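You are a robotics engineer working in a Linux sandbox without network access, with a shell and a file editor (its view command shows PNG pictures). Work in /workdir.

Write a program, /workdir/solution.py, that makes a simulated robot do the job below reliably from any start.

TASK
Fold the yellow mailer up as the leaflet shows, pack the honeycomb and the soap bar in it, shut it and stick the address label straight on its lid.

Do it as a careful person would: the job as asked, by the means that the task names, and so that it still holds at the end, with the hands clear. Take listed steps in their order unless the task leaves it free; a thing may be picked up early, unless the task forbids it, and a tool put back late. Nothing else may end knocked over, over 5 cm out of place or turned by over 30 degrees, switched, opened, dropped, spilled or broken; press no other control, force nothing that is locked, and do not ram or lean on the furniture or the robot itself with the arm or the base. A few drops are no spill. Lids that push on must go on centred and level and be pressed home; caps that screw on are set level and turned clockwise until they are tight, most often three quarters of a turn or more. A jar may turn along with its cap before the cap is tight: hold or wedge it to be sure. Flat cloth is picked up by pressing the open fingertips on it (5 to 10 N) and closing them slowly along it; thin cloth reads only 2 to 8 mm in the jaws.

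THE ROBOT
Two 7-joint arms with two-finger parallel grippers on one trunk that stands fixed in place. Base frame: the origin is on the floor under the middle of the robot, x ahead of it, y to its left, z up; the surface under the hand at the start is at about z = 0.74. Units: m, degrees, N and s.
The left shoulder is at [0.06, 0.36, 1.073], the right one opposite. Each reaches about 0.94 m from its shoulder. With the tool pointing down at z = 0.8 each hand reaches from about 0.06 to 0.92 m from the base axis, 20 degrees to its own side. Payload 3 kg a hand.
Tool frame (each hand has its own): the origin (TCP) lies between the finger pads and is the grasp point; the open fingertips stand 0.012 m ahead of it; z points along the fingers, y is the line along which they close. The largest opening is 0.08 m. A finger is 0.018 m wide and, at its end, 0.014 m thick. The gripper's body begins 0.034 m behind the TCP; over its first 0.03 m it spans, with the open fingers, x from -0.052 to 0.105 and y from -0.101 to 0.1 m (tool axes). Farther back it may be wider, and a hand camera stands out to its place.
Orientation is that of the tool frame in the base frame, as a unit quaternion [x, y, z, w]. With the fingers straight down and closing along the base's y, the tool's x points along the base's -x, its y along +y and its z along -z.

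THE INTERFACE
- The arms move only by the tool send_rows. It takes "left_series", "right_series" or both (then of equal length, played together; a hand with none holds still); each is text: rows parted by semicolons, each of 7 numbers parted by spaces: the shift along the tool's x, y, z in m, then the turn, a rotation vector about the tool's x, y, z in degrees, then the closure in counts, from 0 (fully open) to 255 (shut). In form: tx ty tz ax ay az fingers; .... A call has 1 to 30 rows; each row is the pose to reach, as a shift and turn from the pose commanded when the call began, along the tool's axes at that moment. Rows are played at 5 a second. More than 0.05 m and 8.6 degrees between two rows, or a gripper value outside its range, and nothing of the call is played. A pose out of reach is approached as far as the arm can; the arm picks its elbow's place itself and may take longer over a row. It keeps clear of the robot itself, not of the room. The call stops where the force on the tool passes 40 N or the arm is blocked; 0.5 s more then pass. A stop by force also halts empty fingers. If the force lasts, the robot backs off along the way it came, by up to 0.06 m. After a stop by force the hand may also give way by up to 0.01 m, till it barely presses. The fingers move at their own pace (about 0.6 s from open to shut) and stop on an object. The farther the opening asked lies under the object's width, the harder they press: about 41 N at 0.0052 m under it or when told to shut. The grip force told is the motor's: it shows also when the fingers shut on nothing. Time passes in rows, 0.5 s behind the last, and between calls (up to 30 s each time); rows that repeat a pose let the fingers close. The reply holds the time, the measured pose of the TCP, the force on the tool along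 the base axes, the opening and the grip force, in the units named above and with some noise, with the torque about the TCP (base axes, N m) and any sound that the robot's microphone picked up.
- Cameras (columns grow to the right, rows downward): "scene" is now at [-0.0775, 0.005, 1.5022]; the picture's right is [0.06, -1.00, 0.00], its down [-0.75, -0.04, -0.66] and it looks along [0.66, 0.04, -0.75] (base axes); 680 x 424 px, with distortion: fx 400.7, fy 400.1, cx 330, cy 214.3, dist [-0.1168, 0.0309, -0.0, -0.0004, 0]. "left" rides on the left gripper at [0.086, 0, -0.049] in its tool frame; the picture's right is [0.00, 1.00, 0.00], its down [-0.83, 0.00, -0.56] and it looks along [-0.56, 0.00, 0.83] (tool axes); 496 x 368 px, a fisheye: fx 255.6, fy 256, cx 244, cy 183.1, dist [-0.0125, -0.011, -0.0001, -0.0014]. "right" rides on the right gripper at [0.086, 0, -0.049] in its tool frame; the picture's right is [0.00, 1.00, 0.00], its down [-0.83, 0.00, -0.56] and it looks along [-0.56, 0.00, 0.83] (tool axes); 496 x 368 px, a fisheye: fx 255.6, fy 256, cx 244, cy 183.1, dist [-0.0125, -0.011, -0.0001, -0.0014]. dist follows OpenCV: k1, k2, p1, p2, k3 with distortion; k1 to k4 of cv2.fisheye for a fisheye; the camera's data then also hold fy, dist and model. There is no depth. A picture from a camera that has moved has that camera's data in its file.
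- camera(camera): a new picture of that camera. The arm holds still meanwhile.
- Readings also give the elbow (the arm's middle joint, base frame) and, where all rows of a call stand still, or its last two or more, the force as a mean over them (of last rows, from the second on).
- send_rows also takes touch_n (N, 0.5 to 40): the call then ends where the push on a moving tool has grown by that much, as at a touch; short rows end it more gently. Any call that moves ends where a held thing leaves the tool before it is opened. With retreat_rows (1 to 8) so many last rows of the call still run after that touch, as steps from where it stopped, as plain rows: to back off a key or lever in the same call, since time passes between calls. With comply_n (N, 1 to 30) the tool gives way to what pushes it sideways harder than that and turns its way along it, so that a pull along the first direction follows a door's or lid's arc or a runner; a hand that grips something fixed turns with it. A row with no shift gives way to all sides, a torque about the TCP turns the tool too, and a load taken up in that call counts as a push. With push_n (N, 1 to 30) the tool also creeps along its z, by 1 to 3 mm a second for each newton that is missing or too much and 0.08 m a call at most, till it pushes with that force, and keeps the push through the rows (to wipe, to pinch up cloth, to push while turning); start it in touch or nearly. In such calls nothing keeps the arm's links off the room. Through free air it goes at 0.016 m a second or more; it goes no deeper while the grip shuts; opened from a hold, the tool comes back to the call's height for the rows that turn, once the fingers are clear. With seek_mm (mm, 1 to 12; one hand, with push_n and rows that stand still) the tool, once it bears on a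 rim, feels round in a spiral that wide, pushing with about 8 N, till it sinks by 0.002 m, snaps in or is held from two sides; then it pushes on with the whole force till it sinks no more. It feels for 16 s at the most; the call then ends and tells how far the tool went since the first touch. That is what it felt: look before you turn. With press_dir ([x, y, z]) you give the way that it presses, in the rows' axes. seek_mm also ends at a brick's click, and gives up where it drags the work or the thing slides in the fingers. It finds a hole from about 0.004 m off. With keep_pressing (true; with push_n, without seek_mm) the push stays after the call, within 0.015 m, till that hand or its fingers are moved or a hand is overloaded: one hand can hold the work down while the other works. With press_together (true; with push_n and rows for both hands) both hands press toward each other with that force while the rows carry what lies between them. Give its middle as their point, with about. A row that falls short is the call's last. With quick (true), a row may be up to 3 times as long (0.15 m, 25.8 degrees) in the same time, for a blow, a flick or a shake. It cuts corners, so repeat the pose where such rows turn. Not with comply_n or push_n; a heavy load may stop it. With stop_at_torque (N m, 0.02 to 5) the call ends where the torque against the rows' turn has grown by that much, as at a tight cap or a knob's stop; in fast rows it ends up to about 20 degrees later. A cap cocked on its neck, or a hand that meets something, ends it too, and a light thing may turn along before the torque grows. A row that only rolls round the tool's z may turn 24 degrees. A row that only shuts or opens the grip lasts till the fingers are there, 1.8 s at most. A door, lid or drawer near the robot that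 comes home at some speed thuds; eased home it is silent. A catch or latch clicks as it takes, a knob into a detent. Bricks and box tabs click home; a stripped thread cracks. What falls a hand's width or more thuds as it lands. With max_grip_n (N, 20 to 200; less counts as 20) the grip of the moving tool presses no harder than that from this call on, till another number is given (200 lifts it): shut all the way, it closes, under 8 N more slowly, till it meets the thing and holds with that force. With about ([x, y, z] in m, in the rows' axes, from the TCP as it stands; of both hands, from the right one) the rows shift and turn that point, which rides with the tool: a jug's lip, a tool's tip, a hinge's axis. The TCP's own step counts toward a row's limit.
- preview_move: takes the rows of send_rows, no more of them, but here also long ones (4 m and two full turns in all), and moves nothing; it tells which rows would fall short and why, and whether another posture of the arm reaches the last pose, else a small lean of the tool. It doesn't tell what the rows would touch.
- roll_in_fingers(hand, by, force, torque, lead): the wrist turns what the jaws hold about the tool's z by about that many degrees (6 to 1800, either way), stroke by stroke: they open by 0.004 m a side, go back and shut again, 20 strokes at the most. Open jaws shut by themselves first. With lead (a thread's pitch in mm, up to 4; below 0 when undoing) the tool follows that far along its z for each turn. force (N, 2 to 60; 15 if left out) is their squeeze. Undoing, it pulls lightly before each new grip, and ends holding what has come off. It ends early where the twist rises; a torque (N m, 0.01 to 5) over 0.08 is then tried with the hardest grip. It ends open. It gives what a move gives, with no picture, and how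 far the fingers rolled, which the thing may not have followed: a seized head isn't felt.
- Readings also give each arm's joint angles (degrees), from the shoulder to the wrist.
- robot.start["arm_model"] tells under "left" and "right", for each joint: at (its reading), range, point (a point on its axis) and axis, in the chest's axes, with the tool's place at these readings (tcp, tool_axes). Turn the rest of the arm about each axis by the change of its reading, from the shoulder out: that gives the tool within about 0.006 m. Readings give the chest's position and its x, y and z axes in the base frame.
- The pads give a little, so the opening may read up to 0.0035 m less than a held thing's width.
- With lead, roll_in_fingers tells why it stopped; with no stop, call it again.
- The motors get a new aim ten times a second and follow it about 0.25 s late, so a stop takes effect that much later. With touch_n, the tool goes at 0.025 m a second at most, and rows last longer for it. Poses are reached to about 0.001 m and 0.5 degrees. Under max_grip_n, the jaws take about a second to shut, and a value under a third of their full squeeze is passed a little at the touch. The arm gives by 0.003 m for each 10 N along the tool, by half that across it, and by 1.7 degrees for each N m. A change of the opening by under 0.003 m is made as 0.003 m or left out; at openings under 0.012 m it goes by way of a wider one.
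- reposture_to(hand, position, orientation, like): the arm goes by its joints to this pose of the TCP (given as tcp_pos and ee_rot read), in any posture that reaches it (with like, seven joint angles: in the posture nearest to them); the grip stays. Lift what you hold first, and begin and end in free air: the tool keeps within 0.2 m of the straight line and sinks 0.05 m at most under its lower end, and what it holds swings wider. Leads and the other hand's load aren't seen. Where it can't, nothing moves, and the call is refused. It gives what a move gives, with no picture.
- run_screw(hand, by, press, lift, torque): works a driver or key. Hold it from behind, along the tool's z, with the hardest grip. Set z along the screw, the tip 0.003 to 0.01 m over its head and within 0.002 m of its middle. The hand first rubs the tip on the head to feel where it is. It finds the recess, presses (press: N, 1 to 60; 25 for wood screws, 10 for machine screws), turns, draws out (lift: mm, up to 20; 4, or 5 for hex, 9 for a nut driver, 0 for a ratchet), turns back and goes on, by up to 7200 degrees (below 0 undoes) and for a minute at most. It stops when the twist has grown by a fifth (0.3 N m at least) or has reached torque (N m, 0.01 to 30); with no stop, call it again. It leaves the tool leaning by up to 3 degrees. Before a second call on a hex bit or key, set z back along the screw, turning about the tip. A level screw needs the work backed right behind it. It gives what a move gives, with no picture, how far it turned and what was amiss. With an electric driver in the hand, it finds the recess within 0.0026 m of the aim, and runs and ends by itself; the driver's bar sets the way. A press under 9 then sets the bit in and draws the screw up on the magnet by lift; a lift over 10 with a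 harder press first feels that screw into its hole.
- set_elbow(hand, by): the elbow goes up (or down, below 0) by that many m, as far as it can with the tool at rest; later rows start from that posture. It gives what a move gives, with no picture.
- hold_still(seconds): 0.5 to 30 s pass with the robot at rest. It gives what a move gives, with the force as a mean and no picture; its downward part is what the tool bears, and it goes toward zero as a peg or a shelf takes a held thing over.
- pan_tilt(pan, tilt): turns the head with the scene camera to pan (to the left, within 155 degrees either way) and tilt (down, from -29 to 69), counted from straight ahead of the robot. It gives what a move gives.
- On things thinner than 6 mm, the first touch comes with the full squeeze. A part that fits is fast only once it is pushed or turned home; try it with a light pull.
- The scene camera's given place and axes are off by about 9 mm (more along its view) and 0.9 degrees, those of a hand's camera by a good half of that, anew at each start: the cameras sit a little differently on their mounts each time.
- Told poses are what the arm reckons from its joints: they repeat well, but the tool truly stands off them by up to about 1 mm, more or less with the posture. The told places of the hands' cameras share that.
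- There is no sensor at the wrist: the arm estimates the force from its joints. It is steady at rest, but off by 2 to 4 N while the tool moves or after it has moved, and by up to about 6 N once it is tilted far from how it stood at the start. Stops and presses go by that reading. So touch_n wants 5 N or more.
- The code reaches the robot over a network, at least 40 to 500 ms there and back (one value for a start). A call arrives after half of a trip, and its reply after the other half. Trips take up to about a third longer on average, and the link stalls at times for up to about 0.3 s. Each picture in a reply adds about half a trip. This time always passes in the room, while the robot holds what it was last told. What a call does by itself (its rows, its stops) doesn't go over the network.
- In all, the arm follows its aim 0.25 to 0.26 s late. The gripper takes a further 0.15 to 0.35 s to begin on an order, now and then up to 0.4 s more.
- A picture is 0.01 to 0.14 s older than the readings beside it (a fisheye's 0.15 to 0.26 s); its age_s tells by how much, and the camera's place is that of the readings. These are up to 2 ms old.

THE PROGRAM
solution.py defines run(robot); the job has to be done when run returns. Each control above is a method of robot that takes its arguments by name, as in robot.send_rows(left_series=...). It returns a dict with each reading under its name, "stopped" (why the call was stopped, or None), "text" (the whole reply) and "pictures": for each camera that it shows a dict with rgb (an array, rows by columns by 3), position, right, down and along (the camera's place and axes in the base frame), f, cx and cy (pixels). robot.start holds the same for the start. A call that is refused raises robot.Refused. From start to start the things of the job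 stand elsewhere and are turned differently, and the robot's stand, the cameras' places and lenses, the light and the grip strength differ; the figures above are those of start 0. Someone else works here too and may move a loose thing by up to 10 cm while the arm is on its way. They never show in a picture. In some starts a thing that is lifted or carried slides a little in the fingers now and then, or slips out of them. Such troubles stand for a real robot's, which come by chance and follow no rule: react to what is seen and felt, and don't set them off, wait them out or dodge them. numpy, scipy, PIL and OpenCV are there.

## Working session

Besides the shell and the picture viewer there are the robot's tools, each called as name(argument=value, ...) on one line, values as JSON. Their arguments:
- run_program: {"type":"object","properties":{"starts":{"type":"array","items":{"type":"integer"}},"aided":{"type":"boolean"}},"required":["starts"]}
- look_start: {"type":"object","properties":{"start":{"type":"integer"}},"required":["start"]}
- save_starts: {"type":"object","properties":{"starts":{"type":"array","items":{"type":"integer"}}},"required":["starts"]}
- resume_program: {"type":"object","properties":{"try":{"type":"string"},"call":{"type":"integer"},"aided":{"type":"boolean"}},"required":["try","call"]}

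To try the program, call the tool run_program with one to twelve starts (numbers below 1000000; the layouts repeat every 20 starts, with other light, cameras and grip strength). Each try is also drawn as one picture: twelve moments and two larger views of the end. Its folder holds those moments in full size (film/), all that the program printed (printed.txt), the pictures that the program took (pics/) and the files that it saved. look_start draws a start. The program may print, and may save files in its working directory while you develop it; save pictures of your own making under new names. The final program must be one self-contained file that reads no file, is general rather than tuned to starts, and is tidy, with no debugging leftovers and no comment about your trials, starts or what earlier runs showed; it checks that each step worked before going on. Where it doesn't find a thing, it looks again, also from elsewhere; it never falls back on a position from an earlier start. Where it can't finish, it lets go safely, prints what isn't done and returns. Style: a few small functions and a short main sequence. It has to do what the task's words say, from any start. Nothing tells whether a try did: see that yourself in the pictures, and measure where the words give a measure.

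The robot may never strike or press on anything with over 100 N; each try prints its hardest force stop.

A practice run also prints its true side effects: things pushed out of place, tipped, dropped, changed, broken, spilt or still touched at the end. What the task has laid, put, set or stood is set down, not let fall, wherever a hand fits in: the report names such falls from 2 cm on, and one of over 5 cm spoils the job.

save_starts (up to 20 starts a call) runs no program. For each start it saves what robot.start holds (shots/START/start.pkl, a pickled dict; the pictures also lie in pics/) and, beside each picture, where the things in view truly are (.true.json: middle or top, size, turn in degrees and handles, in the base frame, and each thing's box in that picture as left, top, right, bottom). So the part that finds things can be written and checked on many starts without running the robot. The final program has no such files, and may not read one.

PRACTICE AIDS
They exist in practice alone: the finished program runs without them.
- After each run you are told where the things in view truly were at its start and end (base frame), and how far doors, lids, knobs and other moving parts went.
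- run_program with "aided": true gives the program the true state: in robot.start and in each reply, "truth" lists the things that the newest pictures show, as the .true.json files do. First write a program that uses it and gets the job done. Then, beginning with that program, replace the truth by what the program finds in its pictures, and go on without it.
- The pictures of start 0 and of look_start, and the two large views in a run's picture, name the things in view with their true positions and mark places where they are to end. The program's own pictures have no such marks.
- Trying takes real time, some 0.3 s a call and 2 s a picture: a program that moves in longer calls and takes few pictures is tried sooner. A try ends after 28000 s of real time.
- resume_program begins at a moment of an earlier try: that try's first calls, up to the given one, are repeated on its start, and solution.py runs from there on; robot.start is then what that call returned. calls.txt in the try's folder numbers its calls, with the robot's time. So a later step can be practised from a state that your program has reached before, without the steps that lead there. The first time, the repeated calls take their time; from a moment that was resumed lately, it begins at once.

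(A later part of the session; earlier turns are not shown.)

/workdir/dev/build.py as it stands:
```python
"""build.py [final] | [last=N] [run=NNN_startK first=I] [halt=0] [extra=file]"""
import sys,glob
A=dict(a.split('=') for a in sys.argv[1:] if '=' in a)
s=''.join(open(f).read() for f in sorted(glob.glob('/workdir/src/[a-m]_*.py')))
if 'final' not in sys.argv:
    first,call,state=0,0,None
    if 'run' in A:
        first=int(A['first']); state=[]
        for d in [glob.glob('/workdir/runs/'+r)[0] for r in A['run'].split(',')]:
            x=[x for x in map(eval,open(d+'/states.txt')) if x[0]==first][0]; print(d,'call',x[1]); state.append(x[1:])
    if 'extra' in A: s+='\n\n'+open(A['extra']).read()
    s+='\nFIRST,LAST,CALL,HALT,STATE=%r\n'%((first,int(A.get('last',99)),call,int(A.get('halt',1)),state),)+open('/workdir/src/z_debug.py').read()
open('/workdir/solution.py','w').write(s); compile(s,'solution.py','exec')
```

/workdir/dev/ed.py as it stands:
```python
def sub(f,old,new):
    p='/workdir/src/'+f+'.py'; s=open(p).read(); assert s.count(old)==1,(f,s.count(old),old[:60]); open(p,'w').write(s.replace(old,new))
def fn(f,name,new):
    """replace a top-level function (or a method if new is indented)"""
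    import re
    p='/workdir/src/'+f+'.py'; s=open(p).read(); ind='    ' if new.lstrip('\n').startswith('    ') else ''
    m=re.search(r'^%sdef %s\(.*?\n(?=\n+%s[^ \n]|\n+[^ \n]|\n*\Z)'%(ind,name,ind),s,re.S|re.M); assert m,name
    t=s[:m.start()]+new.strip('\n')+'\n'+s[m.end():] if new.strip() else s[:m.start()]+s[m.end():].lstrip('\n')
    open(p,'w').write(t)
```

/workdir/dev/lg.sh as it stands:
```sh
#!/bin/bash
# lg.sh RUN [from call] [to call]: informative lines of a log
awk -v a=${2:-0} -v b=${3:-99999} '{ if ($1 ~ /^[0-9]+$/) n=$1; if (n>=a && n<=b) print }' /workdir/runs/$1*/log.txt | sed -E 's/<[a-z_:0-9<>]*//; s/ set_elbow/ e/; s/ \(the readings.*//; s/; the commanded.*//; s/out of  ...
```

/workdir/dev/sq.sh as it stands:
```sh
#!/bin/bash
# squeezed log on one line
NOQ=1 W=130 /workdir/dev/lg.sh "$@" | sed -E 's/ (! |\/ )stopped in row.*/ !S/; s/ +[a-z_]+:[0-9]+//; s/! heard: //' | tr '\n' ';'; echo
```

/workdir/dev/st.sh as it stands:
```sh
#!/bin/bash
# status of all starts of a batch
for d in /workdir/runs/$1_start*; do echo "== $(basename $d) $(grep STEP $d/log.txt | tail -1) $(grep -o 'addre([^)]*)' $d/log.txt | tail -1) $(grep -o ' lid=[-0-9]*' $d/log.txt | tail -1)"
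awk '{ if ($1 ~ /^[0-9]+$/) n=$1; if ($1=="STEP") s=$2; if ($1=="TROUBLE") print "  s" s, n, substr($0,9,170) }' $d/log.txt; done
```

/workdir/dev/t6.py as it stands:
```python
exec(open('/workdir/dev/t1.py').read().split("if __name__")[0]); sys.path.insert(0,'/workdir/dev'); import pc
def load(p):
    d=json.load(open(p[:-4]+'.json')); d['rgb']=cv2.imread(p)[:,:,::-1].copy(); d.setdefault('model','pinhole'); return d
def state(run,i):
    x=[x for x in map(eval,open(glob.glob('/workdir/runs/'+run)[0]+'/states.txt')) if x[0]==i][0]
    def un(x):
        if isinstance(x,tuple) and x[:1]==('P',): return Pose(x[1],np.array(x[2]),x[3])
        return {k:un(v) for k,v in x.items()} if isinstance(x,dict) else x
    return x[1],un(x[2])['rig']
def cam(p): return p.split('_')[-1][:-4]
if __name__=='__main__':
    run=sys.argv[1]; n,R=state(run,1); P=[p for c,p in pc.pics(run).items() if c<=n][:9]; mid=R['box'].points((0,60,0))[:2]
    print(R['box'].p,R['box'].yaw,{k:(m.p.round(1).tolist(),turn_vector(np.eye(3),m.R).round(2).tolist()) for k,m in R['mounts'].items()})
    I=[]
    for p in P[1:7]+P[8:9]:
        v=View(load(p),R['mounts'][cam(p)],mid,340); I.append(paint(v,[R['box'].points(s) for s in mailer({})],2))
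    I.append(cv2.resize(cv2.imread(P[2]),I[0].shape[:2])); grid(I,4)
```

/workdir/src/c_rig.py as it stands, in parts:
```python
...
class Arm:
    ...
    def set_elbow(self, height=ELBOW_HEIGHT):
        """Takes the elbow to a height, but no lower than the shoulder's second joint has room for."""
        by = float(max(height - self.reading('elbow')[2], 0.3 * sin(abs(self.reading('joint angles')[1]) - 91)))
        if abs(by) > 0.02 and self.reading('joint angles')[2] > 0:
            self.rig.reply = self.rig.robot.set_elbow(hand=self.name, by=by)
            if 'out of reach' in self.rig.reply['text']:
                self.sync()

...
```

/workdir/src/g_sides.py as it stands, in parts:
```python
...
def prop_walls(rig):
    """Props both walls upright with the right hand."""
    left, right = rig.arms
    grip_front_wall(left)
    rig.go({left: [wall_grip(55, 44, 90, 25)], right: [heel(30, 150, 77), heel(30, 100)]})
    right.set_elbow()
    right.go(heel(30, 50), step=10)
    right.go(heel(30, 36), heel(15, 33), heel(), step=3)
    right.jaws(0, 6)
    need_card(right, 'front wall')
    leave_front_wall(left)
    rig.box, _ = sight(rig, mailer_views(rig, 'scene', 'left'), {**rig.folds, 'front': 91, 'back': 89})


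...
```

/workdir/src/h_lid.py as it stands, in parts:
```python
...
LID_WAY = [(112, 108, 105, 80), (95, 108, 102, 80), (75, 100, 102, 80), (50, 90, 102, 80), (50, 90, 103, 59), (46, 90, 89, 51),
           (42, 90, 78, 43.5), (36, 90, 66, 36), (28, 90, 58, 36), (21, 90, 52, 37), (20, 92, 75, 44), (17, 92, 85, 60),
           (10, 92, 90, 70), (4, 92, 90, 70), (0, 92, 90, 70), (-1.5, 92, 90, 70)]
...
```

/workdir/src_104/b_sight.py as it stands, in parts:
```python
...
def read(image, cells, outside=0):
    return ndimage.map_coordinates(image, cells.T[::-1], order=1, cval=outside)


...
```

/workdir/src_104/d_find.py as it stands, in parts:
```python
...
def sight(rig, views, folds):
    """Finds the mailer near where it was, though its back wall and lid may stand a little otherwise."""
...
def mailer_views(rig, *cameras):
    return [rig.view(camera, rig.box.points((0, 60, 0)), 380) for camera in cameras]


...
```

```bash
cd /workdir && for d in runs/107_start2{03,04,09,11,16,17,18} runs/104_start{108,205,210,212,214,246}; do echo -n "$(basename $d | cut -c10-): "; awk '/^STEP 11/{f=1} /^STEP 13/{f=0} f' $d/log.txt | grep -E "box\(" | sed -E 's/^[0-9]+ +(wait|set_elbow)? *([a-z]+)_?[a-z]*:[0-9]+.*box\(([^,]*,[^,]*),[^,]*,([^,]*),.*/\2(\3,\4)/' | tr '\n' ' '; echo; done;  dev/sq.sh 107_start217 868 900 | sed -E 's/ (honey|soap )\([^)]*\)//g'
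```

```text
203: hold(-0,-0,0) fold(-1,1,0) 
204: fold(-1,2,0) fold(-1,4,0) bend(-1,6,0) shut(0,4,-1) 
209: hold(-1,-0,-0) hold(-1,-0,1) fold(-1,2,1) fold(1,1,1) fold(-1,2,-0) shut(1,1,-0) 
211: fold(-3,-1,-1) hold(-2,1,0) fold(0,-1,0) fold(-1,1,0) 
216: hold(-0,-1,0) fold(-2,-1,-1) hold(-1,1,0) shut(1,1,-1) 
217: fold(-0,1,1) fold(-0,2,1) fold(-0,5,-0) fold(-0,7,-0) shut(0,9,-0) bend(0,11,1) shut(1,7,-2) shut(3,5,-2) shut(3,7,-2) shut(4,5,-2) 
218: fold(-0,1,0) fold(-0,1,0) fold(1,1,0) shut(-0,2,0) shut(2,1,-1) 
108: hold(0,1,0) fold(0,2,0) shut(1,-0,-1) 
205: fold(-1,1,0) fold(-0,3,0) 
210: hold(1,-0,0) fold(-1,-0,0) hold(0,2,0) fold(2,2,1) shut(0,3,0) shut(2,-4,-2) shut(4,-1,-1) shut(4,-3,-1) shut(4,-8,-1) shut(4,-12,-1) 
212: hold(1,-1,1) fold(-0,-1,-0) hold(-0,1,1) fold(2,0,1) 
214: fold(-3,-1,-1) fold(-1,-0,-0) fold(-1,-0,-0) hold(-1,1,-0) fold(0,1,-0) shut(1,-1,-2) 
246: fold(-2,2,0) fold(0,2,0) shut(-1,4,0) shut(-1,6,0) 
868 rlag(1,1,3) lid=-6;869 lo=0.0;870 lw=82;872 lw=111;874 lw=156;876 wait box(-0,5,2,-0,0);877 lw=112;879 lw=92 tuck=-2;880 e box(-0,7,2,-0,0);881;882 e lid=-4;STEP 12 882 t1293 real2620;884 e box(0,9,2,-0,0);892 llag(-0,-1,2);893 llag(-0,-1,4);895 tuck=44 box(0,11,1,1,0);896 lid=-38 tuck=119;898 lid=-16 tuck=69;899 ro=32.8;900 rlag(1,1,1);
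```

```bash
cd /workdir && n=$(grep "STEP 13" runs/104_start210/log.txt | cut -d' ' -f3); dev/sq.sh 104_start210 $((n-30)) $((n-8)) | sed -E 's/ (honey|soap )\([^)]*\)//g'; n=$(grep "STEP 13" runs/107_start203/log.txt | cut -d' ' -f3); dev/sq.sh 107_start203 $((n-30)) $((n-8)) | sed -E 's/ (honey|soap )\([^)]*\)//g'
python3 - <<'E'
exec(open('dev/ed.py').read())
sub('h_lid',"""    right.set_elbow()
    for row in LID_WAY:""","""    right.set_elbow()
    sight(rig, mailer_views(rig, 'scene', 'left', 'right'), {**rig.folds, 'tuck': 70})
    for row in LID_WAY:""")
E
python3 dev/build.py halt=0
```

```text
833 e ! right hand OOR: row 1;836 lid=-6;837 rlag(-0,-1,-0) lid=14;838 lid=39;839 ro=58.9 lid=36 tuck=74 box(2,-4,1,-2,0);840 ro=52.2 lid=40 tuck=94;841 rlag(-0,-1,2) ro=43.3 lid=44 tuck=108;842 llag(0,2,3) ro=36.2 lid=51 tuck=120;843 lid=60 box(4,-1,1,-1,0);844 lid=67 tuck=117;845 ro=43.7 tuck=104 box(4,-3,1,-1,0);846 ro=59.8 lid=70 box(4,-8,1,-1,0);847 ro=69.8 lid=78 tuck=100 box(4,-12,1,-1,0);848 lid=84 tuck=95;849 lid=89 tuck=91;850 lid=91 tuck=88;
898 lid=-6;899 lid=14;900 lid=38;901 ro=59.3;902 ro=50.9 lid=42 tuck=84;903 ro=44.5 lid=47 tuck=98;904 rlag(-1,-2,3) ro=34.6 lid=53 tuck=114;905 lid=61;906 ro=36.5 lid=67;907 ro=44.1 tuck=103;908 ro=60.0 lid=71;909 ro=70.3 lid=78 tuck=99;910 lid=84 tuck=95;911 lid=88 tuck=91;915 llag(2,-1,-3) rlag(-1,-1,1);
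```

run_program(starts=[315,306,300,301,302,307,313,319,308,310], aided=true)

```text
start 315: the program ran to its end; ended at 1610 s after 968 calls; force stops 0; side effects: none; picture: runs/108_start315/film.png
truly, at the start (base frame, m): yellow mailer middle [0.547, 0.021, 0.741], turned 46.0 degrees; honeycomb middle [0.574, 0.313, 0.75], turned 70.0 degrees; yellow mailer inside top [0.544, 0.024, 0.743], turned 46.0 degrees; soap bar middle [0.447, 0.342, 0.749], turned 77.0 degrees; address label middle [0.531, -0.333, 0.815], turned -59.0 degrees; yellow mailer right lid wing middle [0.485, 0.223, 0.741], turned to 0.0 degrees (shut 90.0, open 0.0); yellow mailer right back ear middle [0.56, 0.166, 0.741], turned to 0.0 degrees (shut 90.0, open 0.0); yellow mailer left front ear middle [0.534, -0.123, 0.741], turned to -0.0 degrees (shut 90.0, open 0.0); yellow mailer left outer wall middle [0.463, -0.064, 0.741], turned to 0.0 degrees (shut 90.0, open 0.0); label feeder middle [0.56, -0.316, 0.777], turned -59.0 degrees; yellow mailer left wall top middle [0.439, -0.089, 0.741], turned to 0.0 degrees (shut 90.0, open 0.0); yellow mailer right inner wall middle [0.679, 0.156, 0.741], turned to 0.0 degrees (shut 90.0, open 0.0); yellow mailer lid middle [0.415, 0.15, 0.741], turned to -0.0 degrees (shut 90.0, open 0.0); yellow mailer left inner wall middle [0.415, -0.114, 0.741], turned to 0.0 degrees (shut 90.0, open 0.0); yellow mailer right wall top middle [0.655, 0.132, 0.741], turned to 0.0 degrees (shut 90.0, open 0.0); yellow mailer front wall middle [0.613, -0.044, 0.741], turned to 0.0 degrees (shut 90.0, open 0.0)
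truly, at the end (base frame, m): honeycomb middle [0.655, 0.446, 0.75], turned 180.0 degrees; address label middle [0.562, 0.021, 0.804], turned -89.0 degrees; label feeder middle [0.56, -0.316, 0.777], turned -59.0 degrees
truly, parts that move: yellow mailer right lid wing turns from 90 (shut) to 0 (open) degrees: 0 at the start, 0 to 160.5 on the way, 94.3 at the end; yellow mailer right back ear turns from 90 (shut) to 0 (open) degrees: 0 at the start, 0 to 154.6 on the way, 89.5 at the end; yellow mailer left front ear turns from 90 (shut) to 0 (open) degrees: -0 at the start, -0 to 147.3 on the way, 89.5 at the end; yellow mailer left outer wall turns from 90 (shut) to 0 (open) degrees: 0 at the start, 0 to 90.4 on the way, 89.6 at the end; yellow mailer left wall top turns from 90 (shut) to 0 (open) degrees: 0 at the start, 0 to 89.5 on the way, 88.2 at the end; yellow mailer right inner wall turns from 90 (shut) to 0 (open) degrees: 0 at the start, 0 to 109.5 on the way, 90.1 at the end; yellow mailer lid turns from 90 (shut) to 0 (open) degrees: -0 at the start, -37.8 to 91.5 on the way, 91.5 at the end; yellow mailer left inner wall turns from 90 (shut) to 0 (open) degrees: 0 at the start, 0 to 112.6 on the way, 91.2 at the end

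start 306: the program ran to its end; ended at 1400 s after 900 calls; force stops 0; side effects: hp label is still touched; picture: runs/108_start306/film.png
truly, at the start (base frame, m): yellow mailer middle [0.392, 0.085, 0.741], turned -111.0 degrees; honeycomb middle [0.376, 0.402, 0.75], turned -145.0 degrees; yellow mailer inside top [0.396, 0.084, 0.743], turned -111.0 degrees; soap bar middle [0.63, 0.426, 0.749], turned -105.0 degrees; address label middle [0.326, -0.258, 0.815], turned -63.0 degrees; yellow mailer right lid wing middle [0.529, -0.075, 0.741], turned to 0.0 degrees (shut 90.0, open 0.0); yellow mailer left inner wall middle [0.46, 0.262, 0.741], turned to 0.0 degrees (shut 90.0, open 0.0); yellow mailer right back ear middle [0.437, -0.053, 0.741], turned to 0.0 degrees (shut 90.0, open 0.0); yellow mailer left wall top middle [0.448, 0.23, 0.741], turned to 0.0 degrees (shut 90.0, open 0.0); yellow mailer lid middle [0.564, 0.019, 0.741], turned to -0.0 degrees (shut 90.0, open 0.0); yellow mailer tuck flap middle [0.646, -0.013, 0.741], turned to -0.0 degrees (shut 90.0, open 0.0); yellow mailer back wall middle [0.479, 0.052, 0.741], turned to -0.0 degrees (shut 90.0, open 0.0); label feeder middle [0.355, -0.243, 0.777], turned -63.0 degrees; yellow mailer left outer wall middle [0.435, 0.197, 0.741], turned to 0.0 degrees (shut 90.0, open 0.0); yellow mailer right outer wall middle [0.349, -0.027, 0.741], turned to 0.0 degrees (shut 90.0, open 0.0); yellow mailer right wall top middle [0.336, -0.059, 0.741], turned to 0.0 degrees (shut 90.0, open 0.0)
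truly, at the end (base frame, m): yellow mailer middle [0.525, 0.115, 0.741], turned -89.0 degrees; yellow mailer inside top [0.529, 0.115, 0.743], turned -89.0 degrees; address label middle [0.413, 0.511, 1.021], turned -103.0 degrees; label feeder middle [0.355, -0.243, 0.777], turned -63.0 degrees; yellow mailer left wall top middle [0.524, 0.2, 0.805], turned to 89.8 degrees (shut 90.0, open 0.0)
truly, parts that move: yellow mailer right lid wing turns from 90 (shut) to 0 (open) degrees: 0 at the start, 0 to 155.9 on the way, 92 at the end; yellow mailer left inner wall turns from 90 (shut) to 0 (open) degrees: 0 at the start, 0 to 112.3 on the way, 89.5 at the end; yellow mailer right back ear turns from 90 (shut) to 0 (open) degrees: 0 at the start, -0.1 to 156.3 on the way, 89.5 at the end; yellow mailer left wall top turns from 90 (shut) to 0 (open) degrees: 0 at the start, 0 to 90.4 on the way, 89.8 at the end; yellow mailer lid turns from 90 (shut) to 0 (open) degrees: -0 at the start, -36.6 to 90.5 on the way, 90.4 at the end; yellow mailer tuck flap turns from 90 (shut) to 0 (open) degrees: -0 at the start, -2.1 to 119.1 on the way, 89.3 at the end; yellow mailer back wall turns from 90 (shut) to 0 (open) degrees: -0 at the start, -0 to 134.9 on the way, 91 at the end; yellow mailer left outer wall turns from 90 (shut) to 0 (open) degrees: 0 at the start, 0 to 90.4 on the way, 89.6 at the end
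step 13 call 891 left hand out of reach, approached as far as the arm can: row 2 (row 2: joint 6 at its end (1 is at the shoulder); short by 0.005 m and 2.0 degrees)
Stopped: left hand out of reach, approached as far as the arm can: row 2 (row 2: joint 6 at its end (1 is at the shoulder); short by 0.005 m and 2.0 degrees). Not done: stick the label on, end

start 300: the program ran to its end; ended at 1670 s after 958 calls; force stops 0; side effects: none; picture: runs/108_start300/film.png
truly, at the start (base frame, m): yellow mailer middle [0.515, 0.03, 0.741], turned -97.0 degrees; honeycomb middle [0.651, 0.3, 0.75], turned 115.0 degrees; yellow mailer inside top [0.519, 0.029, 0.743], turned -97.0 degrees; soap bar middle [0.652, 0.439, 0.749], turned 99.0 degrees; address label middle [0.5, -0.268, 0.815], turned -104.0 degrees; yellow mailer left inner wall middle [0.539, 0.218, 0.741], turned to 0.0 degrees (shut 90.0, open 0.0); label feeder middle [0.532, -0.276, 0.777], turned -104.0 degrees; yellow mailer right wall top middle [0.494, -0.124, 0.741], turned to 0.0 degrees (shut 90.0, open 0.0); yellow mailer right inner wall middle [0.49, -0.158, 0.741], turned to 0.0 degrees (shut 90.0, open 0.0); yellow mailer right outer wall middle [0.499, -0.089, 0.741], turned to 0.0 degrees (shut 90.0, open 0.0); yellow mailer right back ear middle [0.591, -0.093, 0.741], turned to 0.0 degrees (shut 90.0, open 0.0); yellow mailer left wall top middle [0.535, 0.184, 0.741], turned to 0.0 degrees (shut 90.0, open 0.0); yellow mailer right front ear middle [0.409, -0.069, 0.741], turned to -0.0 degrees (shut 90.0, open 0.0); yellow mailer left outer wall middle [0.53, 0.149, 0.741], turned to 0.0 degrees (shut 90.0, open 0.0); yellow mailer left back ear middle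 [0.62, 0.13, 0.741], turned to 0.0 degrees (shut 90.0, open 0.0); yellow mailer right lid wing middle [0.685, -0.094, 0.741], turned to 0.0 degrees (shut 90.0, open 0.0)
truly, at the end (base frame, m): address label middle [0.561, 0.054, 0.804], turned -90.0 degrees; label feeder middle [0.532, -0.276, 0.777], turned -104.0 degrees
truly, parts that move: yellow mailer left inner wall turns from 90 (shut) to 0 (open) degrees: 0 at the start, 0 to 112.1 on the way, 90.7 at the end; yellow mailer right wall top turns from 90 (shut) to 0 (open) degrees: 0 at the start, 0 to 98.3 on the way, 90.2 at the end; yellow mailer right inner wall turns from 90 (shut) to 0 (open) degrees: 0 at the start, 0 to 99.5 on the way, 89.2 at the end; yellow mailer right outer wall turns from 90 (shut) to 0 (open) degrees: 0 at the start, -0.4 to 90.4 on the way, 89.6 at the end; yellow mailer right back ear turns from 90 (shut) to 0 (open) degrees: 0 at the start, -0.1 to 156.6 on the way, 89.5 at the end; yellow mailer left wall top turns from 90 (shut) to 0 (open) degrees: 0 at the start, 0 to 89.5 on the way, 88.6 at the end; yellow mailer right front ear turns from 90 (shut) to 0 (open) degrees: -0 at the start, -4.6 to 147.4 on the way, 89.5 at the end; yellow mailer left outer wall turns from 90 (shut) to 0 (open) degrees: 0 at the start, 0 to 90.4 on the way, 89.6 at the end

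start 301: the program ran to its end; ended at 1516 s after 1006 calls; force stops 0; side effects: none; picture: runs/108_start301/film.png
truly, at the start (base frame, m): yellow mailer middle [0.741, 0.043, 0.741], turned 73.0 degrees; honeycomb middle [0.585, 0.31, 0.75], turned -69.0 degrees; yellow mailer inside top [0.737, 0.044, 0.743], turned 73.0 degrees; soap bar middle [0.689, 0.407, 0.749], turned 11.0 degrees; address label middle [0.682, -0.403, 0.815], turned -54.0 degrees; yellow mailer tuck flap middle [0.481, 0.123, 0.741], turned to -0.0 degrees (shut 90.0, open 0.0); yellow mailer right lid wing middle [0.593, 0.194, 0.741], turned to 0.0 degrees (shut 90.0, open 0.0); yellow mailer lid middle [0.565, 0.098, 0.741], turned to -0.0 degrees (shut 90.0, open 0.0); label feeder middle [0.709, -0.383, 0.777], turned -54.0 degrees; yellow mailer left inner wall middle [0.685, -0.137, 0.741], turned to 0.0 degrees (shut 90.0, open 0.0); yellow mailer left wall top middle [0.695, -0.105, 0.741], turned to 0.0 degrees (shut 90.0, open 0.0); yellow mailer right back ear middle [0.686, 0.178, 0.741], turned to 0.0 degrees (shut 90.0, open 0.0); yellow mailer left lid wing middle [0.534, 0.002, 0.741], turned to 0.0 degrees (shut 90.0, open 0.0); yellow mailer back wall middle [0.652, 0.071, 0.741], turned to -0.0 degrees (shut 90.0, open 0.0); yellow mailer left outer wall middle [0.706, -0.071, 0.741], turned to 0.0 degrees (shut 90.0, open 0.0); yellow mailer left back ear middle [0.62, -0.037, 0.741], turned to 0.0 degrees (shut 90.0, open 0.0)
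truly, at the end (base frame, m): address label middle [0.608, -0.019, 0.804], turned -91.0 degrees; label feeder middle [0.709, -0.383, 0.777], turned -54.0 degrees
truly, parts that move: yellow mailer tuck flap turns from 90 (shut) to 0 (open) degrees: -0 at the start, -1.7 to 120.6 on the way, 88.5 at the end; yellow mailer right lid wing turns from 90 (shut) to 0 (open) degrees: 0 at the start, 0 to 155.7 on the way, 91.7 at the end; yellow mailer lid turns from 90 (shut) to 0 (open) degrees: -0 at the start, -39.4 to 91.5 on the way, 91.5 at the end; yellow mailer left inner wall turns from 90 (shut) to 0 (open) degrees: 0 at the start, 0 to 113.8 on the way, 90.9 at the end; yellow mailer left wall top turns from 90 (shut) to 0 (open) degrees: 0 at the start, 0 to 89.9 on the way, 88.4 at the end; yellow mailer right back ear turns from 90 (shut) to 0 (open) degrees: 0 at the start, 0 to 156.1 on the way, 89.5 at the end; yellow mailer left lid wing turns from 90 (shut) to 0 (open) degrees: 0 at the start, 0 to 162.2 on the way, 94.9 at the end; yellow mailer back wall turns from 90 (shut) to 0 (open) degrees: -0 at the start, -0 to 133.9 on the way, 90.7 at the end

start 302: the program ran to its end; ended at 1853 s after 987 calls; force stops 0; side effects: none; picture: runs/108_start302/film.png
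truly, at the start (base frame, m): yellow mailer middle [0.698, 0.131, 0.741], turned 135.0 degrees; honeycomb middle [0.689, 0.368, 0.75], turned 147.0 degrees; yellow mailer inside top [0.695, 0.128, 0.743], turned 135.0 degrees; soap bar middle [0.819, 0.354, 0.749], turned 134.0 degrees; address label middle [0.599, -0.35, 0.815], turned -78.0 degrees; label feeder middle [0.631, -0.343, 0.777], turned -78.0 degrees; yellow mailer left lid wing middle [0.638, -0.072, 0.741], turned to 0.0 degrees (shut 90.0, open 0.0); yellow mailer tuck flap middle [0.506, -0.062, 0.741], turned to -0.0 degrees (shut 90.0, open 0.0); yellow mailer lid middle [0.568, 0.0, 0.741], turned to -0.0 degrees (shut 90.0, open 0.0); yellow mailer left back ear middle [0.713, -0.014, 0.741], turned to 0.0 degrees (shut 90.0, open 0.0); yellow mailer right inner wall middle [0.564, 0.264, 0.741], turned to 0.0 degrees (shut 90.0, open 0.0); yellow mailer right wall top middle [0.589, 0.24, 0.741], turned to 0.0 degrees (shut 90.0, open 0.0); yellow mailer back wall middle [0.632, 0.065, 0.741], turned to -0.0 degrees (shut 90.0, open 0.0); yellow mailer right outer wall middle [0.613, 0.215, 0.741], turned to 0.0 degrees (shut 90.0, open 0.0); yellow mailer right back ear middle [0.554, 0.145, 0.741], turned to 0.0 degrees (shut 90.0, open 0.0); yellow mailer right lid wing middle [0.496, 0.071, 0.741], turned to 0.0 degrees (shut 90.0, open 0.0)
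truly, at the end (base frame, m): address label middle [0.609, -0.023, 0.804], turned -91.0 degrees; label feeder middle [0.631, -0.343, 0.777], turned -78.0 degrees
truly, parts that move: yellow mailer left lid wing turns from 90 (shut) to 0 (open) degrees: 0 at the start, 0 to 162.9 on the way, 95.5 at the end; yellow mailer tuck flap turns from 90 (shut) to 0 (open) degrees: -0 at the start, -1.2 to 119.6 on the way, 89 at the end; yellow mailer lid turns from 90 (shut) to 0 (open) degrees: -0 at the start, -38.2 to 91.5 on the way, 91.5 at the end; yellow mailer left back ear turns from 90 (shut) to 0 (open) degrees: 0 at the start, 0 to 155.4 on the way, 89.5 at the end; yellow mailer right inner wall turns from 90 (shut) to 0 (open) degrees: 0 at the start, 0 to 109.3 on the way, 90 at the end; yellow mailer right wall top turns from 90 (shut) to 0 (open) degrees: 0 at the start, 0 to 98.4 on the way, 89.3 at the end; yellow mailer back wall turns from 90 (shut) to 0 (open) degrees: -0 at the start, -0 to 133.9 on the way, 90.7 at the end; yellow mailer right outer wall turns from 90 (shut) to 0 (open) degrees: 0 at the start, -0.1 to 90.4 on the way, 89.6 at the end

start 307: the program ran to its end; ended at 1522 s after 973 calls; force stops 0; side effects: none; picture: runs/108_start307/film.png
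truly, at the start (base frame, m): yellow mailer middle [0.574, -0.031, 0.741], turned -53.0 degrees; honeycomb middle [0.418, 0.189, 0.75], turned 9.0 degrees; yellow mailer inside top [0.577, -0.028, 0.743], turned -53.0 degrees; soap bar middle [0.43, 0.292, 0.749], turned 153.0 degrees; address label middle [0.557, -0.382, 0.815], turned -109.0 degrees; label feeder middle [0.588, -0.393, 0.777], turned -109.0 degrees; yellow mailer right front ear middle [0.569, -0.176, 0.741], turned to -0.0 degrees (shut 90.0, open 0.0); yellow mailer right inner wall middle [0.689, -0.181, 0.741], turned to 0.0 degrees (shut 90.0, open 0.0); yellow mailer right wall top middle [0.668, -0.154, 0.741], turned to 0.0 degrees (shut 90.0, open 0.0); yellow mailer right outer wall middle [0.647, -0.126, 0.741], turned to 0.0 degrees (shut 90.0, open 0.0); yellow mailer left lid wing middle [0.661, 0.162, 0.741], turned to 0.0 degrees (shut 90.0, open 0.0); yellow mailer front wall middle [0.5, -0.087, 0.741], turned to 0.0 degrees (shut 90.0, open 0.0); yellow mailer left back ear middle [0.579, 0.114, 0.741], turned to 0.0 degrees (shut 90.0, open 0.0); yellow mailer right back ear middle [0.715, -0.064, 0.741], turned to 0.0 degrees (shut 90.0, open 0.0); yellow mailer left inner wall middle [0.459, 0.12, 0.741], turned to 0.0 degrees (shut 90.0, open 0.0); yellow mailer tuck flap middle [0.79, 0.134, 0.741], turned to -0.0 degrees (shut 90.0, open 0.0)
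truly, at the end (base frame, m): address label middle [0.563, -0.018, 0.804], turned -92.0 degrees; label feeder middle [0.588, -0.393, 0.777], turned -109.0 degrees
truly, parts that move: yellow mailer right front ear turns from 90 (shut) to 0 (open) degrees: -0 at the start, -4.8 to 152.7 on the way, 89.5 at the end; yellow mailer right inner wall turns from 90 (shut) to 0 (open) degrees: 0 at the start, 0 to 99.5 on the way, 89.5 at the end; yellow mailer right wall top turns from 90 (shut) to 0 (open) degrees: 0 at the start, 0 to 98.4 on the way, 89.8 at the end; yellow mailer right outer wall turns from 90 (shut) to 0 (open) degrees: 0 at the start, -0.5 to 90.4 on the way, 89.6 at the end; yellow mailer left lid wing turns from 90 (shut) to 0 (open) degrees: 0 at the start, 0 to 156.6 on the way, 92.6 at the end; yellow mailer front wall turns from 90 (shut) to 0 (open) degrees: 0 at the start, -21.5 to 111.6 on the way, 89.4 at the end; yellow mailer left back ear turns from 90 (shut) to 0 (open) degrees: 0 at the start, 0 to 153.8 on the way, 89.5 at the end; yellow mailer right back ear turns from 90 (shut) to 0 (open) degrees: 0 at the start, -0.1 to 156.7 on the way, 89.5 at the end

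start 313: the program ran to its end; ended at 1628 s after 1019 calls; force stops 0; side effects: none; picture: runs/108_start313/film.png
truly, at the start (base frame, m): yellow mailer middle [0.736, -0.034, 0.741], turned 78.0 degrees; honeycomb middle [0.812, 0.34, 0.75], turned -55.0 degrees; yellow mailer inside top [0.732, -0.033, 0.743], turned 78.0 degrees; soap bar middle [0.553, 0.22, 0.749], turned -135.0 degrees; address label middle [0.493, -0.393, 0.815], turned -73.0 degrees; label feeder middle [0.524, -0.383, 0.777], turned -73.0 degrees; yellow mailer right lid wing middle [0.576, 0.104, 0.741], turned to 0.0 degrees (shut 90.0, open 0.0); yellow mailer left lid wing middle [0.533, -0.092, 0.741], turned to 0.0 degrees (shut 90.0, open 0.0); yellow mailer right back ear middle [0.67, 0.095, 0.741], turned to 0.0 degrees (shut 90.0, open 0.0); yellow mailer left back ear middle [0.622, -0.124, 0.741], turned to 0.0 degrees (shut 90.0, open 0.0); yellow mailer left inner wall middle [0.695, -0.219, 0.741], turned to 0.0 degrees (shut 90.0, open 0.0); yellow mailer right inner wall middle [0.776, 0.151, 0.741], turned to 0.0 degrees (shut 90.0, open 0.0); yellow mailer left wall top middle [0.702, -0.185, 0.741], turned to 0.0 degrees (shut 90.0, open 0.0); yellow mailer right wall top middle [0.769, 0.117, 0.741], turned to 0.0 degrees (shut 90.0, open 0.0); yellow mailer left outer wall middle [0.71, -0.151, 0.741], turned to 0.0 degrees (shut 90.0, open 0.0); yellow mailer right outer wall middle [0.761, 0.083, 0.741], turned to 0.0 degrees (shut 90.0, open 0.0)
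truly, at the end (base frame, m): address label middle [0.553, -0.016, 0.804], turned -91.0 degrees; label feeder middle [0.524, -0.383, 0.777], turned -73.0 degrees
truly, parts that move: yellow mailer right lid wing turns from 90 (shut) to 0 (open) degrees: 0 at the start, 0 to 161.3 on the way, 95.1 at the end; yellow mailer left lid wing turns from 90 (shut) to 0 (open) degrees: 0 at the start, 0 to 158 on the way, 93.6 at the end; yellow mailer right back ear turns from 90 (shut) to 0 (open) degrees: 0 at the start, -0.1 to 155.6 on the way, 89.5 at the end; yellow mailer left back ear turns from 90 (shut) to 0 (open) degrees: 0 at the start, 0 to 155.7 on the way, 89.7 at the end; yellow mailer left inner wall turns from 90 (shut) to 0 (open) degrees: 0 at the start, 0 to 111.7 on the way, 91.2 at the end; yellow mailer right inner wall turns from 90 (shut) to 0 (open) degrees: 0 at the start, 0 to 109.6 on the way, 90.5 at the end; yellow mailer left wall top turns from 90 (shut) to 0 (open) degrees: 0 at the start, 0 to 89 on the way, 88.2 at the end; yellow mailer right wall top turns from 90 (shut) to 0 (open) degrees: 0 at the start, 0 to 98.7 on the way, 88.9 at the end

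start 319: the program ran to its end; ended at 1448 s after 969 calls; force stops 0; side effects: none; picture: runs/108_start319/film.png
truly, at the start (base frame, m): yellow mailer middle [0.478, -0.091, 0.741], turned 5.0 degrees; honeycomb middle [0.428, 0.278, 0.75], turned 30.0 degrees; yellow mailer inside top [0.478, -0.087, 0.743], turned 5.0 degrees; soap bar middle [0.545, 0.264, 0.749], turned -146.0 degrees; address label middle [0.481, -0.283, 0.815], turned -129.0 degrees; label feeder middle [0.507, -0.304, 0.777], turned -129.0 degrees; yellow mailer front wall middle [0.486, -0.184, 0.741], turned to 0.0 degrees (shut 90.0, open 0.0); yellow mailer right front ear middle [0.598, -0.172, 0.741], turned to -0.0 degrees (shut 90.0, open 0.0); yellow mailer right lid wing middle [0.561, 0.102, 0.741], turned to 0.0 degrees (shut 90.0, open 0.0); yellow mailer left front ear middle [0.374, -0.193, 0.741], turned to -0.0 degrees (shut 90.0, open 0.0); yellow mailer right outer wall middle [0.597, -0.08, 0.741], turned to 0.0 degrees (shut 90.0, open 0.0); yellow mailer right wall top middle [0.632, -0.077, 0.741], turned to 0.0 degrees (shut 90.0, open 0.0); yellow mailer tuck flap middle [0.453, 0.18, 0.741], turned to -0.0 degrees (shut 90.0, open 0.0); yellow mailer right inner wall middle [0.666, -0.074, 0.741], turned to 0.0 degrees (shut 90.0, open 0.0); yellow mailer lid middle [0.461, 0.092, 0.741], turned to -0.0 degrees (shut 90.0, open 0.0); yellow mailer left outer wall middle [0.358, -0.102, 0.741], turned to -0.0 degrees (shut 90.0, open 0.0)
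truly, at the end (base frame, m): address label middle [0.571, 0.042, 0.804], turned -91.0 degrees; label feeder middle [0.507, -0.304, 0.777], turned -129.0 degrees
truly, parts that move: yellow mailer front wall turns from 90 (shut) to 0 (open) degrees: 0 at the start, -20.1 to 110.9 on the way, 89.4 at the end; yellow mailer right front ear turns from 90 (shut) to 0 (open) degrees: -0 at the start, -4.1 to 156.7 on the way, 89.5 at the end; yellow mailer right lid wing turns from 90 (shut) to 0 (open) degrees: 0 at the start, 0 to 155.6 on the way, 91.4 at the end; yellow mailer left front ear turns from 90 (shut) to 0 (open) degrees: -0 at the start, -0 to 146.4 on the way, 89.5 at the end; yellow mailer right outer wall turns from 90 (shut) to 0 (open) degrees: 0 at the start, -0.2 to 90.4 on the way, 89.6 at the end; yellow mailer right wall top turns from 90 (shut) to 0 (open) degrees: 0 at the start, 0 to 98.8 on the way, 89.8 at the end; yellow mailer tuck flap turns from 90 (shut) to 0 (open) degrees: -0 at the start, -2.6 to 119.5 on the way, 88.9 at the end; yellow mailer right inner wall turns from 90 (shut) to 0 (open) degrees: 0 at the start, 0 to 107.3 on the way, 89.6 at the end

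start 308: the program ran to its end; ended at 1398 s after 997 calls; force stops 0; side effects: none; picture: runs/108_start308/film.png
truly, at the start (base frame, m): yellow mailer middle [0.436, 0.03, 0.741], turned 4.0 degrees; honeycomb middle [0.359, 0.374, 0.75], turned 87.0 degrees; yellow mailer inside top [0.435, 0.034, 0.743], turned 4.0 degrees; soap bar middle [0.614, 0.251, 0.749], turned -25.0 degrees; address label middle [0.349, -0.254, 0.815], turned -120.0 degrees; leaflet middle [0.815, -0.01, 0.873], turned -96.0 degrees; yellow mailer right front ear middle [0.554, -0.054, 0.741], turned to -0.0 degrees (shut 90.0, open 0.0); yellow mailer tuck flap middle [0.418, 0.302, 0.741], turned to -0.0 degrees (shut 90.0, open 0.0); label feeder middle [0.378, -0.271, 0.777], turned -120.0 degrees; yellow mailer lid middle [0.424, 0.214, 0.741], turned to -0.0 degrees (shut 90.0, open 0.0); yellow mailer right inner wall middle [0.625, 0.042, 0.741], turned to 0.0 degrees (shut 90.0, open 0.0); yellow mailer front wall middle [0.442, -0.062, 0.741], turned to 0.0 degrees (shut 90.0, open 0.0); yellow mailer right wall top middle [0.59, 0.04, 0.741], turned to 0.0 degrees (shut 90.0, open 0.0); yellow mailer right lid wing middle [0.524, 0.222, 0.741], turned to 0.0 degrees (shut 90.0, open 0.0); yellow mailer right outer wall middle [0.555, 0.038, 0.741], turned to 0.0 degrees (shut 90.0, open 0.0); yellow mailer left lid wing middle [0.324, 0.209, 0.741], turned to 0.0 degrees (shut 90.0, open 0.0)
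truly, at the end (base frame, m): yellow mailer middle [0.524, 0.096, 0.741], turned -90.0 degrees; address label middle [0.528, 0.08, 0.804], turned -89.0 degrees; label feeder middle [0.378, -0.271, 0.777], turned -120.0 degrees; yellow mailer left wall top middle [0.525, 0.182, 0.805], turned to 88.6 degrees (shut 90.0, open 0.0)
truly, parts that move: yellow mailer right front ear turns from 90 (shut) to 0 (open) degrees: -0 at the start, -0.2 to 151.1 on the way, 89.5 at the end; yellow mailer tuck flap turns from 90 (shut) to 0 (open) degrees: -0 at the start, -0.9 to 118.5 on the way, 88.1 at the end; yellow mailer lid turns from 90 (shut) to 0 (open) degrees: -0 at the start, -34.6 to 91.5 on the way, 91.5 at the end; yellow mailer right inner wall turns from 90 (shut) to 0 (open) degrees: 0 at the start, 0 to 109.7 on the way, 90.9 at the end; yellow mailer front wall turns from 90 (shut) to 0 (open) degrees: 0 at the start, -17.6 to 109.6 on the way, 89.4 at the end; yellow mailer right wall top turns from 90 (shut) to 0 (open) degrees: 0 at the start, 0 to 99.4 on the way, 88.5 at the end; yellow mailer right lid wing turns from 90 (shut) to 0 (open) degrees: 0 at the start, 0 to 158.8 on the way, 93 at the end; yellow mailer right outer wall turns from 90 (shut) to 0 (open) degrees: 0 at the start, -0.1 to 90.4 on the way, 89.6 at the end

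start 310: the program ran to its end; ended at 1429 s after 957 calls; force stops 0; side effects: none; picture: runs/108_start310/film.png
truly, at the start (base frame, m): yellow mailer middle [0.437, 0.051, 0.741], turned -116.0 degrees; honeycomb middle [0.453, 0.411, 0.75], turned 119.0 degrees; yellow mailer inside top [0.441, 0.049, 0.743], turned -116.0 degrees; soap bar middle [0.674, 0.251, 0.749], turned -31.0 degrees; address label middle [0.512, -0.283, 0.815], turned -69.0 degrees; label feeder middle [0.543, -0.271, 0.777], turned -69.0 degrees; yellow mailer right lid wing middle [0.559, -0.121, 0.741], turned to 0.0 degrees (shut 90.0, open 0.0); yellow mailer right back ear middle [0.47, -0.091, 0.741], turned to 0.0 degrees (shut 90.0, open 0.0); yellow mailer lid middle [0.602, -0.031, 0.741], turned to -0.0 degrees (shut 90.0, open 0.0); yellow mailer back wall middle [0.521, 0.009, 0.741], turned to -0.0 degrees (shut 90.0, open 0.0); yellow mailer tuck flap middle [0.681, -0.07, 0.741], turned to -0.0 degrees (shut 90.0, open 0.0); yellow mailer right wall top middle [0.368, -0.088, 0.741], turned to 0.0 degrees (shut 90.0, open 0.0); yellow mailer right outer wall middle [0.384, -0.057, 0.741], turned to 0.0 degrees (shut 90.0, open 0.0); yellow mailer right inner wall middle [0.353, -0.119, 0.741], turned to 0.0 degrees (shut 90.0, open 0.0); yellow mailer left inner wall middle [0.521, 0.22, 0.741], turned to 0.0 degrees (shut 90.0, open 0.0); yellow mailer left wall top middle [0.506, 0.19, 0.741], turned to 0.0 degrees (shut 90.0, open 0.0)
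truly, at the end (base frame, m): address label middle [0.559, 0.058, 0.804], turned -90.0 degrees; label feeder middle [0.543, -0.271, 0.777], turned -69.0 degrees
truly, parts that move: yellow mailer right lid wing turns from 90 (shut) to 0 (open) degrees: 0 at the start, 0 to 155.9 on the way, 92 at the end; yellow mailer right back ear turns from 90 (shut) to 0 (open) degrees: 0 at the start, 0 to 155.6 on the way, 89.5 at the end; yellow mailer lid turns from 90 (shut) to 0 (open) degrees: -0 at the start, -36.9 to 91.5 on the way, 91.4 at the end; yellow mailer back wall turns from 90 (shut) to 0 (open) degrees: -0 at the start, -0 to 133.9 on the way, 90.8 at the end; yellow mailer tuck flap turns from 90 (shut) to 0 (open) degrees: -0 at the start, -3.6 to 118.9 on the way, 89 at the end; yellow mailer right wall top turns from 90 (shut) to 0 (open) degrees: 0 at the start, -0.1 to 99.3 on the way, 89.2 at the end; yellow mailer right outer wall turns from 90 (shut) to 0 (open) degrees: 0 at the start, -0.1 to 90.4 on the way, 89.6 at the end; yellow mailer right inner wall turns from 90 (shut) to 0 (open) degrees: 0 at the start, 0 to 106.9 on the way, 90.1 at the end
```

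```bash
cd /workdir && dev/st.sh 108 | cut -c1-150; for d in runs/108_*; do awk '/^STEP 12/{f=1} f' $d/log.txt | grep -m1 sight; done
```

```text
== 108_start300 STEP 14 958 t1670 real3262 addre(16,2,64,0,2)  lid=91
== 108_start301 STEP 14 1006 t1515 real3092 addre(19,1,64,1,2)  lid=90
  s1 65 the honeycomb is not where it was look_closely:773
== 108_start302 STEP 14 987 t1852 real3441 addre(18,-1,64,-0,2)  lid=92
  s1 66 the honeycomb is not where it was look_closely:773
== 108_start306 STEP 13 853 t1318 real2742 addre(-398,-105,281,-15,90)  lid=89
  s13 891 left hand out of reach, approached as far as the arm can: row 2 (row 2: joint 6 at its end (1 is at the shoulder); short by 0.005 m and 2.0 
== 108_start307 STEP 14 973 t1521 real3062 addre(18,2,65,-1,1)  lid=91
  s10 707 the soap bar is not where it was look_closely:773
== 108_start308 STEP 14 997 t1398 real2923 addre(16,3,65,1,2)  lid=90
== 108_start310 STEP 14 957 t1429 real2958 addre(16,3,65,2,2)  lid=91
== 108_start313 STEP 14 1019 t1628 real3217 addre(15,-1,64,-0,2)  lid=90
  s1 91 stopped in row 6 (left hand): the held thing left the tool; the commanded pose is now the measured one park_goods:803
== 108_start315 STEP 14 968 t1610 real3203 addre(17,0,64,0,2)  lid=92
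== 108_start319 STEP 14 969 t1448 real2997 addre(17,3,64,-0,2)  lid=91
  sight 3 558.7,71.2,-89.7 err -1.3,-1.8 0.3 63,24 share 0.83
  sight 3 609.0,0.3,-90.7 err -1.0,-0.7 0.3 95,-24 share 0.82
  sight 3 611.6,-3.2,-90.1 err 0.6,-1.2 -0.1 62,26 share 0.82
  sight 3 526.4,117.1,-88.8 err -0.6,1.1 -0.8 76,20 share 0.81
  sight 3 562.1,1.0,-90.7 err 1.1,-1.0 0.3 66,20 share 0.81
  sight 3 526.7,96.5,-90.2 err 1.7,-0.5 -0.2 88,2 share 0.81
  sight 3 564.8,78.4,-90.9 err 0.8,0.4 -0.9 88,2 share 0.82
  sight 3 564.5,1.7,-89.9 err 0.5,0.7 0.1 90,-16 share 0.82
  sight 3 566.1,38.9,-86.0 err -0.9,-0.1 0.0 83,8 share 0.83
  sight 3 568.9,59.1,-90.6 err -1.1,-0.9 0.4 59,31 share 0.81
```

```bash
cd /workdir
grep -E "^STEP (9|10|11)|lies_inside.*|" runs/108_start315/log.txt | grep -E "^STEP (9|10|11)|camera lies_inside" | cut -c1-80; ls runs/108_start315/pics | grep -v json | wc -l; cat dev/pc.py | head -30; W=200 dev/lg.sh 108_start306 868 893; awk '$1>=870 && $1<=892' runs/108_start306/q.txt | cut -d' ' -f1,3,4,5
```

```text
STEP 9 660 t1086 real2174
703 camera lies_inside:1162
STEP 10 704 t1153 real2276
722 camera lies_inside:1162
752 camera lies_inside:1162
STEP 11 753 t1230 real2368
135
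"""pc.py RUN call [call..] : path of the picture taken at a call (n-th camera call)"""
import sys,glob,re,cv2,numpy as np
def pics(run):
    d=glob.glob('/workdir/runs/'+run)[0]
    calls=[int(l.split()[0]) for l in open(d+'/log.txt') if re.match(r'\d+ camera',l)]
    return dict(zip(calls,[p for p in sorted(glob.glob(d+'/pics/*.png'),key=lambda p:int(p.split('/')[-1].split('_')[0])) if not p.split('/')[-1].startswith('000')]))
def near(run,call,cam=''):
    P={k:v for k,v in pics(run).items() if cam in v.split('/')[-1]}; return P[max(k for k in P if k<=call)]
if __name__=='__main__':
    I=[]
    for a in sys.argv[2:]:
        r,c,*cam=a.split(':'); im=cv2.imread(near(r,int(c),*cam)); t=np.zeros((424,680,3),np.uint8); t[:im.shape[0],:im.shape[1]]=im; I.append(t)
    n=int(sys.argv[1])
    while len(I)%n: I.append(I[0]*0)
    cv2.imwrite('/tmp/m.png',np.vstack([np.hstack(I[i:i+n]) for i in range(0,len(I),n)]))
  label ('325,-257,-63', 'err -0.8,1.2 -0.0') 0.96
870  reach_for_label:1303 rlag(-1,1,1)
871 reposture_to reach_for_label:1306
872 preview_move can_follow:488 ! every row is in reach
873  reach_for_label:1307 lo=62.3
875 camera find_label_closely:1335 box(1,-0,1,0,0)
  label ('325,-258,-63', 'err -1.0,0.3 -0.1') 0.97
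877  follow:1326 lo=34.2 addre(370,-201,87,26,0)
878  stick_label:1367 lo=0.4 addre(370,-198,91,26,0)
879  peel:1318 addre(370,-198,93,26,4)
880  peel:1318 addre(370,-198,94,26,8)
881  peel:1318 addre(371,-197,96,26,15)
882  peel:1318 addre(371,-197,97,26,19)
884  follow:1326 addre(367,-193,170,23,83)
  sight 1 525.1,115.6,-89.4 err 0.1,0.6 -0.4 92,90 share 0.75
887  follow:1326 addre(68,7,160,1,84)
888  follow:1326 addre(22,40,124,-3,82)
889  follow:1326 lq(85,33,-65,151,-45,-30,-11) addre(21,6,94,-5,29)
890  follow:1326 lq(69,25,-37,156,-0,-33,-53) addre(22,3,88,-4,19) ! left hand OOR: row 6 (row 6: joint 6 at its end (1 is at the shoulder); short by 0.006 m and 2.0 degrees)
891  follow:1326 lq(69,25,-37,156,-0,-33,-53) ! left hand OOR: row 2 (row 2: joint 6 at its end (1 is at the shoulder); short by 0.005 m and 2.0 degrees)
TROUBLE left hand OOR: row 2 (row 2: joint 6 at its end (1 is at the shoulder); short by 0.005 m and 2.0 degrees) follow:1326
892  let_go:689 lq(69,25,-37,156,-0,-32,-53) lo=15.1 addre(24,-4,86,-7,16)
893  let_go:690 llag(-1,-0,0) lq(82,14,-46,163,11,-29,-64) addre(14,-46,105,-11,51)
870 reach_for_label:1303 -116,82,121,138,-61,104,-62 e1159
871 reach_for_label:1306 24,5,44,127,-30,44,24 e1383
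873 reach_for_label:1307 38,26,41,109,-44,53,38 e1331
876 follow:1326 44,39,31,108,-58,43,49 e1273
877 follow:1326 42,36,32,110,-56,43,46 e1286
878 stick_label:1367 42,36,32,110,-56,43,46 e1286
879 peel:1318 38,36,34,111,-51,39,42 e1288
880 peel:1318 32,37,38,112,-46,35,37 e1286
881 peel:1318 26,38,42,114,-41,32,31 e1282
882 peel:1318 32,36,38,113,-45,35,36 e1290
883 peel:1318 37,35,35,112,-50,40,41 e1294
884 follow:1326 30,24,41,113,-38,45,30 e1336
887 follow:1326 -18,6,47,139,-4,23,-54 e1381
888 follow:1326 -19,13,41,137,-9,20,-62 e1366
889 follow:1326 85,33,-65,151,-45,-30,-11 e1319
890 follow:1326 69,25,-37,156,-0,-33,-53 e1330
891 follow:1326 69,25,-37,156,-0,-33,-53 e1330
892 let_go:689 69,25,-37,156,-0,-32,-53 e1330
```

```bash
cd /workdir && python3 dev/pc.py 2 108_start315:703 108_start315:752 && cat dev/t9.py | head -40
```

```text
exec(open('/workdir/dev/t6.py').read().split("\nif __name")[0])
import re
def calls(run,pat): return [int(l.split()[0]) for l in open(glob.glob('/workdir/runs/'+run)[0]+'/log.txt') if re.search(pat,l)]
if __name__=='__main__':
    I=[]
    for s in (101,102,107,113):
        run='093_start%d'%s; P=pc.pics(run)
        for c in calls(run,'camera lies_inside'): I.append(cv2.imread(P[c]))
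    grid(I,4)
```

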